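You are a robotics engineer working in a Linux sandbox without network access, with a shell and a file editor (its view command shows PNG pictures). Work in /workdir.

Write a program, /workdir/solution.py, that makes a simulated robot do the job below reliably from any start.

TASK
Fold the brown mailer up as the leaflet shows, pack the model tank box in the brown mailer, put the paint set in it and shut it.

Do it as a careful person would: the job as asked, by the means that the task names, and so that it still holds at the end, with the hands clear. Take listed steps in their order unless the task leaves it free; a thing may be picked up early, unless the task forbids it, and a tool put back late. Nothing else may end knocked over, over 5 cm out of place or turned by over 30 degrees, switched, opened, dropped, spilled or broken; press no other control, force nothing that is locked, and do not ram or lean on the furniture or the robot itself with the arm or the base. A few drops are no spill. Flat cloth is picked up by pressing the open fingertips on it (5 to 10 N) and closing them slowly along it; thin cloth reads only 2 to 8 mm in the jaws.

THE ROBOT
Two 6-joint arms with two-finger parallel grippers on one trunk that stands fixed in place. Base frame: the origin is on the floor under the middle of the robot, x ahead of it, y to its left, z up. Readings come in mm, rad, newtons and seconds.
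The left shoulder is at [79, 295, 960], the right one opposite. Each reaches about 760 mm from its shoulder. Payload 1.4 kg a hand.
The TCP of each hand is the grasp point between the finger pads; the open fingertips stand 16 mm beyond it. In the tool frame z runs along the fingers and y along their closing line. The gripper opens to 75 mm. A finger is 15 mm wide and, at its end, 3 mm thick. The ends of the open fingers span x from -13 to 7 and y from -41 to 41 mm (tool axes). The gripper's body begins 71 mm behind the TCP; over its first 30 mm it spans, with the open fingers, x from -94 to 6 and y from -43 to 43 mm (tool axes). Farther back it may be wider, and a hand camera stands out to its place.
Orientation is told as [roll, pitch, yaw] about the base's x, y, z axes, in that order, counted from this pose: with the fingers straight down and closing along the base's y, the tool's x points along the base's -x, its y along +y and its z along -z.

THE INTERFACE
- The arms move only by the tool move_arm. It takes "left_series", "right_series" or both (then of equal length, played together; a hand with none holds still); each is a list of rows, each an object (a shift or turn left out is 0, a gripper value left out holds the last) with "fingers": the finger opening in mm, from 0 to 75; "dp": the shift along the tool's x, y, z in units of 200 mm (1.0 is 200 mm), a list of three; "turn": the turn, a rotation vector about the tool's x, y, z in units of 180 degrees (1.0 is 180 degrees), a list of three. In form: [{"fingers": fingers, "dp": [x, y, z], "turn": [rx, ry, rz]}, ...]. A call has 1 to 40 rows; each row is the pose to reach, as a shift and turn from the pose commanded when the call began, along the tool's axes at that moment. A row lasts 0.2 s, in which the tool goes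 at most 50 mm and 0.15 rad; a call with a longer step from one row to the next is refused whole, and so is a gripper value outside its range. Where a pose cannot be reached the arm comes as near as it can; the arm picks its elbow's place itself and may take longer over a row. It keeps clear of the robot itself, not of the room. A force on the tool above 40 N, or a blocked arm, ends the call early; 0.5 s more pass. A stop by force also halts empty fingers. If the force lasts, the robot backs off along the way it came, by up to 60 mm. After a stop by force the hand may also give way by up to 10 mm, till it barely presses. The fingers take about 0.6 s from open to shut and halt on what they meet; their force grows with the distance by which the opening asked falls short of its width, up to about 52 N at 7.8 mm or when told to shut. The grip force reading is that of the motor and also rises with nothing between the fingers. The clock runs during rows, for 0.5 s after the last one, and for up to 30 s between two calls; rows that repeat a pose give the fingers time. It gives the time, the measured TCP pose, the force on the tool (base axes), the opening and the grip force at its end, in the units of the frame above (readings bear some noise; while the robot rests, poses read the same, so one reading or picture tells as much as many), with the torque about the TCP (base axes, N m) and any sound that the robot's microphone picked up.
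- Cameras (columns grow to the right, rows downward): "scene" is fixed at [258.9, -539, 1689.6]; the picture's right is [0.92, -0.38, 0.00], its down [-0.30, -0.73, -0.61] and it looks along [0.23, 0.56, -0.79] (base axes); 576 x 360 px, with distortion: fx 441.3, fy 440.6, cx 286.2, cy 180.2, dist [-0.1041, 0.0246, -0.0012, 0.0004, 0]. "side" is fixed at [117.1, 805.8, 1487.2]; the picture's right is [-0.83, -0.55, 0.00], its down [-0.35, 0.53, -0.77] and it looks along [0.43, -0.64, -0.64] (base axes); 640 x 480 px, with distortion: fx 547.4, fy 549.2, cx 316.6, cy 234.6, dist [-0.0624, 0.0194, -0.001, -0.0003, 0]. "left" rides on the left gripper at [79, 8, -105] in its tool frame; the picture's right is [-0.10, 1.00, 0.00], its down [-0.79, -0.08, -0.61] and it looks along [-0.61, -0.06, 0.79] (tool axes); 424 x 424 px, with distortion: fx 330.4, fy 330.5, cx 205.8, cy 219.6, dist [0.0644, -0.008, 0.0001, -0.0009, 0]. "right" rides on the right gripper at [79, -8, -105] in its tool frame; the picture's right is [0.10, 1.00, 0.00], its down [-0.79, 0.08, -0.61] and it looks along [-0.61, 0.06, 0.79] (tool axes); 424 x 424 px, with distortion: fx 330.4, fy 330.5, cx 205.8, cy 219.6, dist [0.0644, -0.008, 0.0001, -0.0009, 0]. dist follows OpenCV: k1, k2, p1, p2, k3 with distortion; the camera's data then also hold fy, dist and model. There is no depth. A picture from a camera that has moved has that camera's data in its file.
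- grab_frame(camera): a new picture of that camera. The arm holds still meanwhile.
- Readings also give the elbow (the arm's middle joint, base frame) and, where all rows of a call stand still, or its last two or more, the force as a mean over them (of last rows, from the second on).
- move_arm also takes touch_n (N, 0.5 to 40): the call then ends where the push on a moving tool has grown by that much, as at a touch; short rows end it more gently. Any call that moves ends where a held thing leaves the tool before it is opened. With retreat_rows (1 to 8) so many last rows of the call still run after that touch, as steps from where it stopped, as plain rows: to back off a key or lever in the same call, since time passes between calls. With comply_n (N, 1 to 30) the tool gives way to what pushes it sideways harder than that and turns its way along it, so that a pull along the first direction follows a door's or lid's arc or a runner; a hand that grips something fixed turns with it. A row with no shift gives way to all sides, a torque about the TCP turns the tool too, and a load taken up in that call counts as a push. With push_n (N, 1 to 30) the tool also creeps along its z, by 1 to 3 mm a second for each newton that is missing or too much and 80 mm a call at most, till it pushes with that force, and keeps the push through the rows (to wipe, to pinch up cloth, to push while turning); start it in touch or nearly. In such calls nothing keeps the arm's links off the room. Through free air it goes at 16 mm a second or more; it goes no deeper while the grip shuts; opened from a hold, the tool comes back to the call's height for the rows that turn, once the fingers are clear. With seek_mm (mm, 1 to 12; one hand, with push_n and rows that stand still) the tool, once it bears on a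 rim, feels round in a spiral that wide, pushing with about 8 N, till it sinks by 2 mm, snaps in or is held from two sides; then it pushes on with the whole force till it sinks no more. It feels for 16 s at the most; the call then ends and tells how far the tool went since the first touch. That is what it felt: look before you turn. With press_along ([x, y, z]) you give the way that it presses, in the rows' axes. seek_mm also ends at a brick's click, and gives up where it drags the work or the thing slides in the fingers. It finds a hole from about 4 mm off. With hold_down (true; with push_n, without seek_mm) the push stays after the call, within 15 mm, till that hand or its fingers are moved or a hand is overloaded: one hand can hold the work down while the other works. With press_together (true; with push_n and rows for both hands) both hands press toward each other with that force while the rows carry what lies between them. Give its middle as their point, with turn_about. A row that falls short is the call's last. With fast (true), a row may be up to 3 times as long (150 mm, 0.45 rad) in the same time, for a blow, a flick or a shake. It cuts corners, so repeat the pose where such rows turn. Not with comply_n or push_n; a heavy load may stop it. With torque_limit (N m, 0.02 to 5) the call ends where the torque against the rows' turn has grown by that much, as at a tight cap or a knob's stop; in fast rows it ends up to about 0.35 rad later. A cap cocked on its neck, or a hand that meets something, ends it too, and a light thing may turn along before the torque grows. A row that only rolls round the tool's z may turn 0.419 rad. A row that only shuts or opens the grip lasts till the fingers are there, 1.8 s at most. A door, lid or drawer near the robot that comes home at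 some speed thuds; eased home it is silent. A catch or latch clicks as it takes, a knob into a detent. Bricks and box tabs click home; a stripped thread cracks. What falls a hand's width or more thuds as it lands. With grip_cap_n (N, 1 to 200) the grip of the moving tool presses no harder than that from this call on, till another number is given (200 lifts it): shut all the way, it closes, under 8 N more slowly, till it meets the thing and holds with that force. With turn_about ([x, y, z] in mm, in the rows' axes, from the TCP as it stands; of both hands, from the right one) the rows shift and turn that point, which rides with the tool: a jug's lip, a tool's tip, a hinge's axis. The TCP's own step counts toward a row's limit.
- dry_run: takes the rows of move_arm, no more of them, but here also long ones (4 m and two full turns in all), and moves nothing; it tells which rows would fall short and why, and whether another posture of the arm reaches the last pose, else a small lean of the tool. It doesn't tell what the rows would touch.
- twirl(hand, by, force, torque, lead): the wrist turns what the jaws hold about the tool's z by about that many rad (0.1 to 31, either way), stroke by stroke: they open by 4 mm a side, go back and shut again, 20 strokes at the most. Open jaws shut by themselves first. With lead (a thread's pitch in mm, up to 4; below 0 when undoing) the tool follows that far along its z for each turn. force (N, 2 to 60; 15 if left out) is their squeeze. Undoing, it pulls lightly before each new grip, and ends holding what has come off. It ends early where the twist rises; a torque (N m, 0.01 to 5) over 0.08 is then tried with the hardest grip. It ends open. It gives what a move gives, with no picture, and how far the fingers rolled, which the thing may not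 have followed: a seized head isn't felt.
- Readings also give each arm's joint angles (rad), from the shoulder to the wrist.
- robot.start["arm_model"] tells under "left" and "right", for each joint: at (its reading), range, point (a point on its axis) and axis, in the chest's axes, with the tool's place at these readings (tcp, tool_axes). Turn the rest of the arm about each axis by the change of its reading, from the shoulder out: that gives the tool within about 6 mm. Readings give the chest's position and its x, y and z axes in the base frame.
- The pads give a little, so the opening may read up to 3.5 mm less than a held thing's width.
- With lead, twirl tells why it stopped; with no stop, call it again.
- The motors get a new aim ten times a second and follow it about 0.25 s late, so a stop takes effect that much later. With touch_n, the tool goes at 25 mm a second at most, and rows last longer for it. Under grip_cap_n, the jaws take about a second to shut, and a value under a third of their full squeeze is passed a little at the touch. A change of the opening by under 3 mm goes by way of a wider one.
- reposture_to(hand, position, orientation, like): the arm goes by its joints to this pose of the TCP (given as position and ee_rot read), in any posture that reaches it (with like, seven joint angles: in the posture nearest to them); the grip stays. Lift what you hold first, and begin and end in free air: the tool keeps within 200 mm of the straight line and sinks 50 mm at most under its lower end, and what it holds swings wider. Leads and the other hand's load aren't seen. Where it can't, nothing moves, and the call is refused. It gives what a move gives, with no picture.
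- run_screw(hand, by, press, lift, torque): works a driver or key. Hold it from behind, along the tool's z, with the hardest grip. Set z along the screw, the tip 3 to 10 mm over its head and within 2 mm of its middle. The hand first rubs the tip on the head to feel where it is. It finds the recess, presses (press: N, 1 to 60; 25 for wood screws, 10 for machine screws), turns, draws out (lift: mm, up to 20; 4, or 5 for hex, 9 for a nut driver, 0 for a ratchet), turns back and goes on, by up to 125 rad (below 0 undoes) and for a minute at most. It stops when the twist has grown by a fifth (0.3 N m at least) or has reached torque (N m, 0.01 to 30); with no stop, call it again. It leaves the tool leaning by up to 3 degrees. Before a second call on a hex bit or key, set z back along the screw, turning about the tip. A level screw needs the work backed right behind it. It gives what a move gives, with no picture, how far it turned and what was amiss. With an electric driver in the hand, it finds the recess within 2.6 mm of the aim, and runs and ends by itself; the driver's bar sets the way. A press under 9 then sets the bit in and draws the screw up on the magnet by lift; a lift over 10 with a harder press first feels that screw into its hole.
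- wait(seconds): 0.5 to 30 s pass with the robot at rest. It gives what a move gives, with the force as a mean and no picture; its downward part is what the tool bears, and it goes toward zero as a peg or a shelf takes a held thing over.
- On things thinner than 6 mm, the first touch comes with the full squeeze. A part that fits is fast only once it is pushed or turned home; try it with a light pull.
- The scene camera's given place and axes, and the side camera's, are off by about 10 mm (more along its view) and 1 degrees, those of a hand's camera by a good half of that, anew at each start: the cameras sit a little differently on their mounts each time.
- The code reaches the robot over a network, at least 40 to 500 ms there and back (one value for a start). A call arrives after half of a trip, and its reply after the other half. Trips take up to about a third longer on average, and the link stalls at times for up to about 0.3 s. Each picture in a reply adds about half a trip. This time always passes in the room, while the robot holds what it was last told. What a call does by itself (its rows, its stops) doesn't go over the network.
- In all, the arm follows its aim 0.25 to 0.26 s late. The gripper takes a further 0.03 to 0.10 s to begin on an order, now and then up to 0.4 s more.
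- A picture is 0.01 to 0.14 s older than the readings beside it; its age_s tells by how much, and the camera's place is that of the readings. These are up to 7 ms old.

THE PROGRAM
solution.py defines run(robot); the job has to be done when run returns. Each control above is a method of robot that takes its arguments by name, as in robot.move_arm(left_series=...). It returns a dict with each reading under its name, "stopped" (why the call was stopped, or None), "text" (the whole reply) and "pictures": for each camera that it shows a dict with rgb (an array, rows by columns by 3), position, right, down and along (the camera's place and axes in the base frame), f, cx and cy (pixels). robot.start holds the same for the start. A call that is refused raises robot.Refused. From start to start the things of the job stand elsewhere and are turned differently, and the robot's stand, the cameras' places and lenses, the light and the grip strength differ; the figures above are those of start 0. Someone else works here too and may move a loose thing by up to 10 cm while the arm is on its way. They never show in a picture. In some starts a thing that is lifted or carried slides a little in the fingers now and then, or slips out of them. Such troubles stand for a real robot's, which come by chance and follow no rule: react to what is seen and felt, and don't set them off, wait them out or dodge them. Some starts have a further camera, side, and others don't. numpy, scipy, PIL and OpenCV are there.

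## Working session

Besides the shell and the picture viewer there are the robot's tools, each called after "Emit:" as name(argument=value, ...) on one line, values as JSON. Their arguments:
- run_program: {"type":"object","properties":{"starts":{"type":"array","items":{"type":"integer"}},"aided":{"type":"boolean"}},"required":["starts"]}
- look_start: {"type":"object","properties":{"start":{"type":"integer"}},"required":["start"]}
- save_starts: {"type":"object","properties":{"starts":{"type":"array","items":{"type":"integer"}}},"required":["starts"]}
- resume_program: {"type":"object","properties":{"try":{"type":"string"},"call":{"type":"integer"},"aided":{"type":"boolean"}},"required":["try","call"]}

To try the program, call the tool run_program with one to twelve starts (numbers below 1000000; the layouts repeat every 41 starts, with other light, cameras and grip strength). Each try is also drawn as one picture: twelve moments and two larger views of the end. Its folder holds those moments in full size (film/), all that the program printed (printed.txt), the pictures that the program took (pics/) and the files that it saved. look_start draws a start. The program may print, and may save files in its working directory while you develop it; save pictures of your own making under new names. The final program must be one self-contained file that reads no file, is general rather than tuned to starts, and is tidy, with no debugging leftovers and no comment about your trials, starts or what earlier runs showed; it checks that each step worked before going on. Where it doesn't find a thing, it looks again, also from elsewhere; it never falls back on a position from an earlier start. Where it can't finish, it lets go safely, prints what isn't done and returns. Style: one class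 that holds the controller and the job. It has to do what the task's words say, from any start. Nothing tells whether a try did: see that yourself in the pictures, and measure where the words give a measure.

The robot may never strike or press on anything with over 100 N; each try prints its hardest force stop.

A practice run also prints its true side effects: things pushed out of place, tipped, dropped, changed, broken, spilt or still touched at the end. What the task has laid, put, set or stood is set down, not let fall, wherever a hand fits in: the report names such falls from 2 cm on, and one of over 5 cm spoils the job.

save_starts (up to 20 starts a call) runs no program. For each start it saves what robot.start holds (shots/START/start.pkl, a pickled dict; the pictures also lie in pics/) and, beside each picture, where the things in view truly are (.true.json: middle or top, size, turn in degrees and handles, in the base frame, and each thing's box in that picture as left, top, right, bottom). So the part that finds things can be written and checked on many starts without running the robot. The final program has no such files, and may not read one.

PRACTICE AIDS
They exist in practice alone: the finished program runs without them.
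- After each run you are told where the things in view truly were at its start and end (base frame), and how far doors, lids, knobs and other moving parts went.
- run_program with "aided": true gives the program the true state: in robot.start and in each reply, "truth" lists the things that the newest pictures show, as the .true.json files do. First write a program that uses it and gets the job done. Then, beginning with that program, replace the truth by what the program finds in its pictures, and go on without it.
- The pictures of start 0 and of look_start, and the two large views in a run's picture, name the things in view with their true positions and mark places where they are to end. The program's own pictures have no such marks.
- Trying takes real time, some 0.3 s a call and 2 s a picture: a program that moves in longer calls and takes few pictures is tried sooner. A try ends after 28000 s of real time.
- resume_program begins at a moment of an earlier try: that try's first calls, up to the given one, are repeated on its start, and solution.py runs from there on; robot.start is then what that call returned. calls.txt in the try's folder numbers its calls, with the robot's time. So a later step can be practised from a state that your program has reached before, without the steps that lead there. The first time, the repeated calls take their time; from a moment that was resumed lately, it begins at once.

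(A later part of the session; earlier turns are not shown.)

```bash
cd /workdir; ls; wc -l src/*; cat src/a_head.py src/b_arm.py
```

```text
dev
pics
runs
shots
solution.py
src
start0
   156 src/a_head.py
   315 src/b_arm.py
    84 src/c_model.py
    88 src/d_find.py
   221 src/d_see.py
   335 src/e_job.py
    99 src/e_look.py
   101 src/f_pack.py
   111 src/f_shut.py
   296 src/g_steps.py
     4 src/z_tail.py
  1810 total
"""Folds the mailer blank, packs the tank box and the paint set in it and shuts it.

Mailer frame: u to the right, v towards the lid, z up from the underside of the base (mm).
Hand poses are written for the right hand in that frame and mirrored for the left one.
"""
import re
from collections import namedtuple
from functools import partial

import cv2
import numpy as np
from scipy.ndimage import gaussian_filter, gaussian_filter1d, map_coordinates
from scipy.optimize import least_squares
from scipy.spatial.transform import Rotation

HANDS = ("left", "right")
SIDE = {"left": -1, "right": 1}
OTHER = {"left": "right", "right": "left"}
U, V, Z = np.eye(3)
TABLE = 750.0
CARD = 3.0
DOWN = np.diag([-1.0, 1.0, -1.0])               # the tool's axes at zero roll, pitch and yaw
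JOINTS = [0, 1, 3, 4, 5, 6]
STIFFNESS = np.array([72.0, 68.0, 67.0, 11.5, 12.0, 10.0])      # N m / rad
SLACK = np.radians([0.18, 0.68, 0.40, 0.27, 0.34, 0.30])        # by which a joint trails its aim
FLEX = np.radians([0.0, 0.08, 0.15, 0.45, 0.0, 0.0])            # per N m, unseen by the readings
TIP = np.array([0.0, 0.0, 15.5])
POINT = np.array([5.0, 0.0, 15.3])              # the fingertips' leading corner
WALL = 60.3
WING = 29.0                                     # the most that the wing is bent while it serves as a handle

# Right half of the blank: name, parent, point on the crease, direction across it, outline.
# The outline runs anticlockwise from one end of the crease to the other.
PANELS = [
    ("front", "base", (0, -51.5), (0, -1), [(-86.5, -51.5), (-86.5, -111.8), (86.5, -111.8), (86.5, -51.5)]),
    ("back", "base", (0, 51.5), (0, 1), [(86.5, 51.5), (86.5, 112.4), (-86.5, 112.4), (-86.5, 51.5)]),
    ("lid", "back", (0, 112.4), (0, 1), [(77.2, 112.4), (77.2, 212.1), (-77.2, 212.1), (-77.2, 112.4)]),
    ("tuck", "lid", (0, 212.1), (0, 1), [(73, 212.1), (73, 250), (70.5, 259), (64, 265.4), (55, 268), (-55, 268),
                                         (-64, 265.4), (-70.5, 259), (-73, 250), (-73, 212.1)]),
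    ("front ear", "front", (85, -80), (1, 0), [(85, -110), (109, -108.5), (133, -94), (133, -58), (130, -55), (85, -54.5)]),
    ("back ear", "back", (85, 80), (1, 0), [(85, 54.5), (130, 55), (133, 58), (133, 94), (109, 108.5), (85, 110)]),
    ("outer", "base", (88.3, 0), (1, 0), [(88.3, -53), (149.4, -53), (149.4, 53), (88.3, 53)]),
    ("top", "outer", (149.4, 0), (1, 0), [(149.4, -49.2), (156.1, -49.2), (156.1, 49.2), (149.4, 49.2)]),
    ("inner", "top", (156.1, 0), (1, 0), [(156.1, -49), (216, -46), (216, 46), (156.1, 49)]),
    ("wing", "lid", (77.2, 160), (1, 0), [(77.2, 115), (90, 117.8), (100, 122.7), (110.3, 130.6), (120.3, 141.7),
                                          (130.2, 157), (130, 187.5), (77.2, 206.5)]),
]
# The angles that the folds may pass through; a side's three creases spring back together.
COURSES = {"front": {"front": (0, 100)}, "back": {"back": (0, 100)}, "lid": {"lid": (-25, 50)}, "tuck": {"tuck": (-15, 125)},
           "closure": {"lid": (-15, 55, 62, 93), "tuck": (56, 57, 115, 88)}}
for _hand in HANDS:
    COURSES.update({f"{_hand} {name}": {f"{_hand} {name}": (-40, 115)} for name in ("front ear", "back ear", "wing")})
    COURSES[f"{_hand} side"] = {f"{_hand} outer": (0, 47, 90), f"{_hand} top": (0, 37, 82), f"{_hand} inner": (0, 66, 98)}

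TANK, PAINTS = "model tank box", "paint set"
SIZE = {TANK: np.array([125.0, 54.0, 21.0]), PAINTS: np.array([100.0, 44.0, 17.0])}
PACKER = {TANK: "left", PAINTS: "right"}
BASE = [(-88.3, -51.5), (88.3, -51.5), (88.3, 51.5), (-88.3, 51.5)]

# Layout of the estimated state: joint zeros, camera mounts, the mailer's pose, its folds, one picture's own error.
ZERO = {"left": slice(0, 6), "right": slice(6, 12)}
MOUNT = {"left": slice(12, 18), "right": slice(18, 24), "scene": slice(24, 30), "side": slice(30, 36)}
POSE, FOLDS, WOBBLE = slice(36, 42), slice(42, 58), slice(58, 64)
UNCALIBRATED = np.r_[[0.04] * 12, ([0.012] * 3 + [5, 5, 8]) * 2, ([0.02] * 3 + [10, 10, 15]) * 2, [1e-4] * 28]

# Middles and half sizes of the robot's platform and of its shoulders.
BODY = [((0, 0, 840), (172, 450, 25)), ((65, 300, 930), (55, 55, 90)), ((65, -300, 930), (55, 55, 90))]

CELL = 5.0
CELLS = np.stack(np.meshgrid(np.arange(0, 950, CELL), np.arange(-600, 700, CELL), [TABLE], indexing="ij"), -1)[:, :, 0]

OUTLINE, STEP, GROOVE = range(3)                # card before something else, card before card, a flat crease

Carried = namedtuple("Carried", "name held origin pitch")
Edges = namedtuple("Edges", "numbers kinds points pixels normals")
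Spot = namedtuple("Spot", "pose opening wrench")
Panel = namedtuple("Panel", "name parent pivot axis outline normals limits")


class Trouble(Exception):
    """A step did not go as planned."""


def turn(axis, degrees):
    return cv2.Rodrigues(np.radians(degrees) * np.asarray(axis, float))[0]


def frame(rotation=np.eye(3), position=(0, 0, 0)):
    pose = np.eye(4)
    pose[:3, :3], pose[:3, 3] = rotation, position
    return pose


def screw(x):
    return frame(cv2.Rodrigues(np.array(x[:3], float))[0], x[3:6])


def rotvec(rotation):
    return Rotation.from_matrix(rotation).as_rotvec()


def carry(pose, points):
    return np.asarray(points, float) @ pose[:3, :3].T + pose[:3, 3]


def inverse(pose):
    return frame(pose[:3, :3].T, -pose[:3, :3].T @ pose[:3, 3])


def unit(vectors):
    vectors = np.asarray(vectors, float)
    return vectors / (np.linalg.norm(vectors, axis=-1, keepdims=True) + 1e-12)


def dot(first, second):
    return (first * second).sum(-1)


def polar(degrees):
    return np.cos(np.radians(degrees)), np.sin(np.radians(degrees))


def near_pad(gap):
    """The tip of the pad on the -v side of a hand whose camera is towards +u."""
    return POINT + (0, gap / 2, 0)


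def far_pad(gap):
    return POINT - (0, gap / 2, 0)


class MailerJob:
    def __init__(self, robot):
        self.robot = robot
        self.reading = robot.start
        self.arms = {hand: self.arm_model(hand) for hand in HANDS}
        self.aim = {hand: self.read_pose(hand) for hand in HANDS}
        self.joints = {hand: self.read_joints(hand) for hand in HANDS}
        self.drift = {hand: np.zeros(6) for hand in HANDS}
        self.wrench = {hand: np.zeros(6) for hand in HANDS}
        self.opening = {hand: 75.0 for hand in HANDS}
        self.panels = self.cut_panels()
        self.index = {panel.name: k for k, panel in enumerate(self.panels)}
        self.marks = self.edge_marks()
        self.state = np.zeros(64)
        self.spread = np.diag(UNCALIBRATED ** 2)
        self.cameras = [camera for camera in ("scene", "side") if camera in robot.start["pictures"]]
        self.edge, self.lane = 0.0, 0.0
        self.obstacles = []
        self.things = {}
        self.load = {hand: np.zeros((0, 4)) for hand in HANDS}
        self.carried = {}
        self.known = np.zeros(16)
        self.white = {}
        self.clicked, self.latched, self.taken = set(), set(), set()
        self.unsure = set()

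    # ------------------------------------------------------------------ the arms

    def arm_model(self, hand):
        model, start = self.robot.start["arm_model"][hand], self.robot.start
        chest = frame(np.array(start["chest axes"], float).T, start["chest position"])
        tool = frame(Rotation.from_matrix(np.array(model["tool_axes"]).T).as_matrix(), model["tcp"])
        return {"axes": unit(np.array(model["axis"])[JOINTS] @ chest[:3, :3].T),
                "points": carry(chest, np.array(model["point"])[JOINTS]), "tool": chest @ tool,
                "at": np.array(model["at"])[JOINTS], "range": np.array(model["range"])[JOINTS]}

    def read_pose(self, hand):
        rotation = Rotation.from_euler("xyz", self.reading[hand + "_ee_rot"]).as_matrix() @ DOWN
        return frame(rotation, self.reading[hand + "_position"])

    def read_joints(self, hand):
        return np.array(self.reading[hand + "_joint angles"], float)[JOINTS]

    def chain(self, hand, joints):
        """The tool's pose and each joint's axis and place, by the robot's own model."""
        arm, link, axes, points = self.arms[hand], np.eye(4), [], []
        for axis, point, angle in zip(arm["axes"], arm["points"], joints - arm["at"]):
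            axes.append(link[:3, :3] @ axis)
            points.append(carry(link, point))
            rotation = cv2.Rodrigues(axis * angle)[0]
            link = link @ frame(rotation, point - rotation @ point)
        return link @ arm["tool"], np.array(axes), np.array(points)

    def true_chain(self, hand, joints):
        """As chain, with the calibrated joint zeros and the sag under the arm's weight."""
        tool, axes, points = self.chain(hand, joints)
        weights = np.array([[1, 1, 0, 0, 0, 0], [1, 1, 1, 0, 0, 0], [1] * 6]) * np.array([[0.012], [0.008], [0.008]])
        levers = np.array([points[2], points[3], carry(tool, (-40, 0, -140))])[:, None] - points
        load = ((levers[..., 0] * axes[:, 1] - levers[..., 1] * axes[:, 0]) * weights).sum(0)
        return self.chain(hand, joints + self.state[ZERO[hand]] + FLEX * load)

    def tool(self, hand):
        return self.true_chain(hand, self.read_joints(hand))[0]

    def solve(self, hand, pose, joints=None):
        """Joint readings that truly bring the tool to the pose, and their least margin to a joint's end."""
        if joints is None:
            bearing = SIDE[hand] * np.arctan2(*(pose[:2, 3] - self.arms[hand]["points"][0, :2])[::-1])
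            roll = SIDE[hand] * np.arctan2(pose[1, 0] + pose[0, 1], pose[1, 1] - pose[0, 0])
            joints = np.array([bearing, 0.4, 1.6, 1.0, 1.57, (bearing + roll + np.pi) % (2 * np.pi) - np.pi])
        for _ in range(40):
            tool, axes, points = self.true_chain(hand, joints)
            error = np.r_[pose[:3, 3] - tool[:3, 3], 200 * rotvec(pose[:3, :3] @ tool[:3, :3].T)]
            if np.linalg.norm(error) < 0.05:
                ends = self.arms[hand]["range"]
                return joints, min((joints - ends[:, 0]).min(), (ends[:, 1] - joints).min())
            jacobian = np.vstack([np.cross(axes, tool[:3, 3] - points).T, 200 * axes.T])
            step = np.linalg.solve(jacobian.T @ jacobian + 10 * np.eye(6), jacobian.T @ error)
            joints = joints + step / max(1.0, np.abs(step).max() / 0.4)
        return joints, -1.0

    def reach(self, hand, pose, joints=None):
        """As solve; if the pose lies a little beyond the arm's range, the fingertips keep their place and the hand leans."""
        found, margin = self.solve(hand, pose, joints)
        if margin > 0.03:
            return found

        def miss(joints):
            tool = self.true_chain(hand, joints)[0]
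            return np.r_[carry(tool, TIP) - carry(pose, TIP), 20 * rotvec(tool[:3, :3] @ pose[:3, :3].T)]

        ends = self.arms[hand]["range"].T + [[0.03], [-0.03]]
        nearest = least_squares(miss, np.clip(found if joints is None else joints, *ends), bounds=ends)
        if np.linalg.norm(nearest.fun) > 5:
            raise Trouble(f"the {hand} hand cannot reach {np.round(pose[:3, 3])}")
        return nearest.x

    @staticmethod
    def spot(base, point, rotation, opening, at=TIP, push=(0, 0, 0)):
        """The hand with its point `at` on `point`, pushing there; given in the frame `base`, which may be a mirrored one."""
        axes, lever = base[:3, :3], rotation @ np.asarray(at, float)
        pose = frame(axes @ rotation @ np.diag([1.0, np.sign(np.linalg.det(axes)), 1.0]), carry(base, point - lever))
        force = axes @ np.asarray(push, float)
        return Spot(pose, opening, np.r_[force, np.cross(axes @ lever, force) / 1000])

    def here(self, hand, shift=(0, 0, 0), opening=None):
        """Where the hand is meant to be now, shifted along the base's axes."""
        pose = frame(position=shift) @ self.true_chain(hand, self.joints[hand])[0]
        return Spot(pose, self.opening[hand] if opening is None else opening, np.zeros(6))

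    def move(self, pace=30.0, rest=0, cap=None, **paths):
        """Takes the hands through their spots in straight lines, by up to `pace` mm a row."""
        paths = {hand: [path] if isinstance(path, Spot) else path for hand, path in paths.items()}
        last = {hand: self.here(hand)._replace(wrench=self.wrench[hand]) for hand in paths}
        joints = {hand: self.joints[hand] for hand in paths}
        tracks = {hand: [] for hand in paths}
        for k in range(max(map(len, paths.values()))):
            goal = {hand: path[min(k, len(path) - 1)] for hand, path in paths.items()}
            steps = {hand: inverse(last[hand].pose) @ goal[hand].pose for hand in paths}
            count = int(max(max(np.linalg.norm(step[:3, 3]) / pace, np.linalg.norm(rotvec(step[:3, :3])) / 0.12,
                                np.linalg.norm((goal[hand].wrench - last[hand].wrench)[:3]) / 8)
                            for hand, step in steps.items())) + 1
            for hand, step in steps.items():
                for part in np.arange(1, count + 1) / count:
                    pose = last[hand].pose @ screw(part * np.r_[rotvec(step[:3, :3]), step[:3, 3]])
                    joints[hand] = self.reach(hand, pose, joints[hand])
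                    wrench = (1 - part) * last[hand].wrench + part * goal[hand].wrench
                    tracks[hand].append((joints[hand], goal[hand].opening, wrench))
            last = goal
        self.play({hand: track + track[-1:] * rest for hand, track in tracks.items()}, cap)

    def land(self, hand, goal):
        """Sets the hand down on the spot first and only then loads it; gives by how much higher it came to rest."""
        self.move(pace=8, rest=1, **{hand: Spot(frame(position=-4 * Z) @ goal.pose, goal.opening, np.zeros(6))})
        rise = float(np.clip(self.tool(hand)[2, 3] - goal.pose[2, 3], -4, 4))
        parts = np.linspace(0, 1, int(np.linalg.norm(goal.wrench[:3]) / 2.5) + 2)[1:]
        self.move(rest=1, **{hand: [Spot(frame(position=rise * Z) @ goal.pose, goal.opening, part * goal.wrench) for part in parts]})
        if self.tool(hand)[2, 3] < goal.pose[2, 3] - 9:
            raise Trouble(f"the {hand} hand found nothing to press on")
        return rise

    def leave(self, hand, *path, pace=15):
        """Unloads the hand where it is, and only then moves it away."""
        self.move(pace=pace, **{hand: [self.here(hand)] * 2 + list(path)})

    def play(self, tracks, cap=None):
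        """Runs joint tracks, aiming beyond them by what the joints' friction and the wanted push take up."""
        aims = {}
        for hand, track in tracks.items():
            before, drift, aims[hand] = self.joints[hand], self.drift[hand], []
            for joints, opening, wrench in track:
                drift = np.clip(drift + 3 * (joints - before), -SLACK, SLACK)
                tool, axes, points = self.chain(hand, joints)
                torques = np.cross(axes, tool[:3, 3] - points) @ wrench[:3] / 1000 + axes @ wrench[3:]
                ends = self.arms[hand]["range"]
                aim = np.clip(joints + drift + torques / STIFFNESS, ends[:, 0] + 0.012, ends[:, 1] - 0.012)
                aims[hand].append(self.chain(hand, aim)[0])
                before = joints
            self.joints[hand], self.opening[hand], self.wrench[hand] = track[-1]
            self.drift[hand] = drift
        self.play_rows([{hand: (aims[hand][k], tracks[hand][k][1]) for hand in tracks} for k in range(len(track))], cap)

    def play_rows(self, aims, cap, tries=4):
        """Cuts the way through the aims (pose and opening for each hand) into rows and calls of the allowed length."""
        rows, last = [], self.aim
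        for aim in aims:
            steps = {hand: inverse(last[hand]) @ pose for hand, (pose, _) in aim.items()}
            steps = {hand: np.r_[rotvec(step[:3, :3]), step[:3, 3]] for hand, step in steps.items()}
            count = int(max(max(np.linalg.norm(s[:3]) / 0.148, np.linalg.norm(s[3:]) / 49.5) for s in steps.values())) + 1
            rows += [{hand: (last[hand] @ screw(steps[hand] * n / count), aim[hand][1]) for hand in aim}
                     for n in range(1, count + 1)]
            last = {hand: pose for hand, (pose, _) in aim.items()}
        for first in range(0, len(rows), 40):
            self.send(rows[first:first + 40], cap, tries)

    def send(self, rows, cap, tries=4):
        orders = {} if cap is None else {"grip_cap_n": cap}
        for hand in rows[0]:
            steps = [(inverse(self.aim[hand]) @ row[hand][0], row[hand][1]) for row in rows]
            orders[hand + "_series"] = [{"fingers": float(opening), "dp": (step[:3, 3] / 200).tolist(),
                                         "turn": (rotvec(step[:3, :3]) / np.pi).tolist()} for step, opening in steps]
        self.reading = self.robot.move_arm(**orders)
        cause, text = self.reading["stopped"], self.reading["text"]
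        if "click" in (self.reading.get("heard") or ""):
            self.clicked.update(rows[0])
        done = int(re.search(r"row (\d+)", cause + " row 1")[1]) if cause else len(rows)
        self.aim.update({hand: pose for hand, (pose, _) in rows[done - 1].items()})
        self.unsure.update(hand for hand in rows[0] if cause or f"{hand} hand out of reach" in text)
        short = [float(mm) + 100 * float(rad) for mm, rad in re.findall(r"short by ([\d.]+) mm and ([\d.]+) rad", text)]
        if not cause and max(short, default=0) < 15:
            return
        for hand in [hand for hand in HANDS if f"{hand} hand" in (cause or "")] or rows[0]:
            self.aim[hand] = self.read_pose(hand)
        if cause and "left the tool" in cause and tries:
            return self.play_rows(rows[done - 1:], cap, tries - 1)
        for hand in rows[0]:
            self.joints[hand], self.drift[hand], self.wrench[hand] = self.read_joints(hand), np.zeros(6), np.zeros(6)
        raise Trouble(f"a move was cut short: {cause or 'a pose was out of reach'}")

    def anchor(self, hand):
        """After a stop the robot's aim is not known exactly; gives it anew, absolutely, once the hand is in free air."""
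        aim, off = self.aim[hand], self.chain(hand, self.joints[hand])[0][:3, 3] - self.read_pose(hand)[:3, 3]
        if hand in self.unsure or np.linalg.norm(off) > 7:
            angles = Rotation.from_matrix(aim[:3, :3] @ DOWN).as_euler("xyz")
            try:
                self.reading = self.robot.reposture_to(hand=hand, position=aim[:3, 3].tolist(), orientation=angles.tolist(),
                                                       like=self.reading[hand + "_joint angles"])
                self.unsure.discard(hand)
            except self.robot.Refused:
                pass

    def settle(self, *hands):
        """Nudges hands in free air until they are within a millimetre or so of where they are meant to be."""
        for _ in range(2):
            tracks = {}
            for hand in hands:
                wanted, joints = self.joints[hand], self.read_joints(hand)
                miss = self.chain(hand, wanted)[0][:3, 3] - self.chain(hand, joints)[0][:3, 3]
                if np.linalg.norm(miss) > 1.3:
                    error, lead = wanted - joints, self.drift[hand] + wanted - joints
                    lead = np.where(lead * error > 0, np.maximum(abs(lead), 0.7 * SLACK), SLACK) * np.sign(error)
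                    tracks[hand] = np.where(abs(error) > 0.001, lead, self.drift[hand])
            if not tracks:
                return
            self.drift.update(tracks)
            self.send([{hand: (self.chain(hand, self.joints[hand] + lead)[0], self.opening[hand])
                        for hand, lead in tracks.items()}], None)

    def grip(self, hand, opening, cap=None, rest=0):
        self.play({hand: [(self.joints[hand], opening, self.wrench[hand])] * (1 + rest)}, cap)
        return self.reading[hand + "_opening"]

    # ------------------------------------------------------------------ keeping clear

    @staticmethod
    def hull(hand, opening):
        """Balls (x, y, z, radius) in tool axes that make up the hand."""
        rows = [(14, -3, 1.5), (5, -11, 2.5), (-4, -18, 3), (-16, -25, 4), (-30, -33, 5.5), (-45, -45, 7.5), (-62, -70, 10)]
        balls = [(x, side * (opening / 2 + r), z, r) for z, far, r in rows for side in (-1, 1)
                 for x in np.linspace(far, 7 - r, 2 + int(-far / 12))]
        balls += [(x, y, -86, 15) for x in np.linspace(-79, -9, 5) for y in (-28, -9, 9, 28)]
        balls += [(-44, 0, z, 35) for z in (-130, -160, -190)]
        balls += [(x, -8 * SIDE[hand], -105, r) for x, r in ((15, 12), (35, 12), (55, 12), (82, 24))]
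        return np.array(balls, float)

    def balls(self, hand, joints, opening):
        """The hand, wrist and forearm as balls in the base frame."""
        tool, axes, points = self.true_chain(hand, joints)
        hull = np.vstack([self.load[hand], self.hull(hand, opening)])
        wrist = points[4] - axes[4] * ((points[4] - points[3]) @ axes[4])
        arm = [np.r_[wrist + axes[4] * d, 35] for d in (-67, -33, 0, 33, 67)] + [np.r_[points[3], 54]]
        arm += [np.r_[points[3] + (points[2] - points[3]) * part, 32] for part in np.linspace(0.2, 1, 6)]
        return np.vstack([np.c_[carry(tool, hull[:, :3]), hull[:, 3]], arm])

    def card_gaps(self, balls):
        """For each panel, how far the nearest ball is from it."""
        gaps = []
        for panel, pose in zip(self.panels, self.panel_poses()):
            local = carry(inverse(pose), balls[:, :3])
            beside = np.maximum((local[:, :2] @ panel.normals.T - panel.limits).max(1), 0)
            gaps.append((np.hypot(beside, local[:, 2] - CARD / 2) - balls[:, 3]).min() - CARD / 2)
        return np.array(gaps)

    def room_gap(self, balls):
        """How far the balls are from the robot's own body and from the things that stand about."""
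        gaps = []
        things = [(pose @ frame(position=SIZE[name] * Z / 2), SIZE[name] / 2) for name, pose in self.things.items()]
        for pose, half in self.obstacles + things + [(frame(position=middle), half) for middle, half in BODY]:
            beyond = np.maximum(np.abs(carry(inverse(pose), balls[:, :3])) - half, 0)
            gaps.append((np.linalg.norm(beyond, axis=1) - balls[:, 3]).min())
        return min(gaps)

    @staticmethod
    def arm_gap(one, two):
        return (np.linalg.norm(one[:, None, :3] - two[:, :3], axis=2) - one[:, 3:] - two[:, 3]).min()

    def gaps(self, hand, joints, opening):
        balls, other = self.balls(hand, joints, opening), OTHER[hand]
        return np.array([(balls[:, 2] - balls[:, 3]).min() - TABLE, self.card_gaps(balls).min(), self.room_gap(balls),
                         self.arm_gap(balls, self.balls(other, self.joints[other], self.opening[other]))])

    def route(self, hand, goal):
        """A joint track to the goal that keeps clear of everything: straight if it can be, else by way of higher poses."""
        start, end = self.joints[hand], self.reach(hand, goal.pose)
        openings = (self.opening[hand], goal.opening)
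        ends = [self.gaps(hand, joints, opening) for joints, opening in zip((start, end), openings)]

        def lifted(joints, rise, back):
            pose = self.true_chain(hand, joints)[0]
            inward = unit((self.arms[hand]["points"][0] - pose[:3, 3]) * (1, 1, 0))
            found, margin = self.solve(hand, frame(position=rise * Z + back * inward) @ pose, joints)
            return np.clip(found, *(self.arms[hand]["range"].T + [[0.08], [-0.08]])) if margin > -0.8 else None

        def beside(joints):
            base = self.side(hand)
            behind = carry(inverse(base), self.true_chain(hand, joints)[0][:3, 3])[1] > 80
            found, margin = self.solve(hand, self.spot(base, (245, 150, 180) if behind else (215, -5, 180), self.tilted(0, 10), 0).pose)
            return found if margin > 0.08 else None

        def leg(first, second):
            reach = np.linalg.norm(self.chain(hand, second)[0][:3, 3] - self.chain(hand, first)[0][:3, 3])
            return list(np.linspace(first, second, int(max(reach / 40, np.abs(second - first).max() / 0.12)) + 2)[1:])

        best = (-np.inf, None)
        detours = [(0, 0), (40, 0), (80, 20), (60, 80), (130, 40), (110, 120), (200, 100), (180, 180), (250, 60)]
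        for n, (rise, back) in enumerate(detours + detours[:4]):
            vias = [lifted(joints, rise, back) for joints in (start, end)] if rise else []
            if n >= len(detours):
                vias[1:1] = [beside(joints) for joints in (start, end)]
            stops = [start] + [via for via in vias if via is not None] + [end]
            track = sum((leg(a, b) for a, b in zip(stops, stops[1:])), [])
            places = np.array([self.chain(hand, joints)[0][:3, 3] for joints in [start] + track])
            slack = np.inf
            for joints, place in zip(track, places[1:]):
                away = np.linalg.norm(place - places[[0, -1]], axis=1)
                wanted = np.minimum(22, np.min([gap - 3 + 0.15 * d for gap, d in zip(ends, away)], axis=0))
                slack = min(slack, (self.gaps(hand, joints, goal.opening) - wanted).min())
                if slack < best[0]:
                    break
            if slack > best[0]:
                best = (slack, track)
            if slack >= 0:
                break
        if best[0] < -12:
            raise Trouble(f"the {hand} hand finds no clear way")
        return [(joints, goal.opening, np.zeros(6)) for joints in best[1]]

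    def travel(self, **goals):
        """Takes the hands through free air to their goals, together where they stay apart."""
        tracks = {hand: self.route(hand, goal) for hand, goal in goals.items()}
        count = max(map(len, tracks.values()))
        tracks = {hand: track + track[-1:] * (count - len(track)) for hand, track in tracks.items()}
        if len(tracks) == 2 and min(self.arm_gap(self.balls("left", *a[:2]), self.balls("right", *b[:2]))
                                    for a, b in zip(tracks["left"], tracks["right"])) < 20:
            for hand, goal in goals.items():
                self.travel(**{hand: goal})
        else:
            self.play({hand: track + track[-1:] for hand, track in tracks.items()})
            for hand in goals:
                self.anchor(hand)
```

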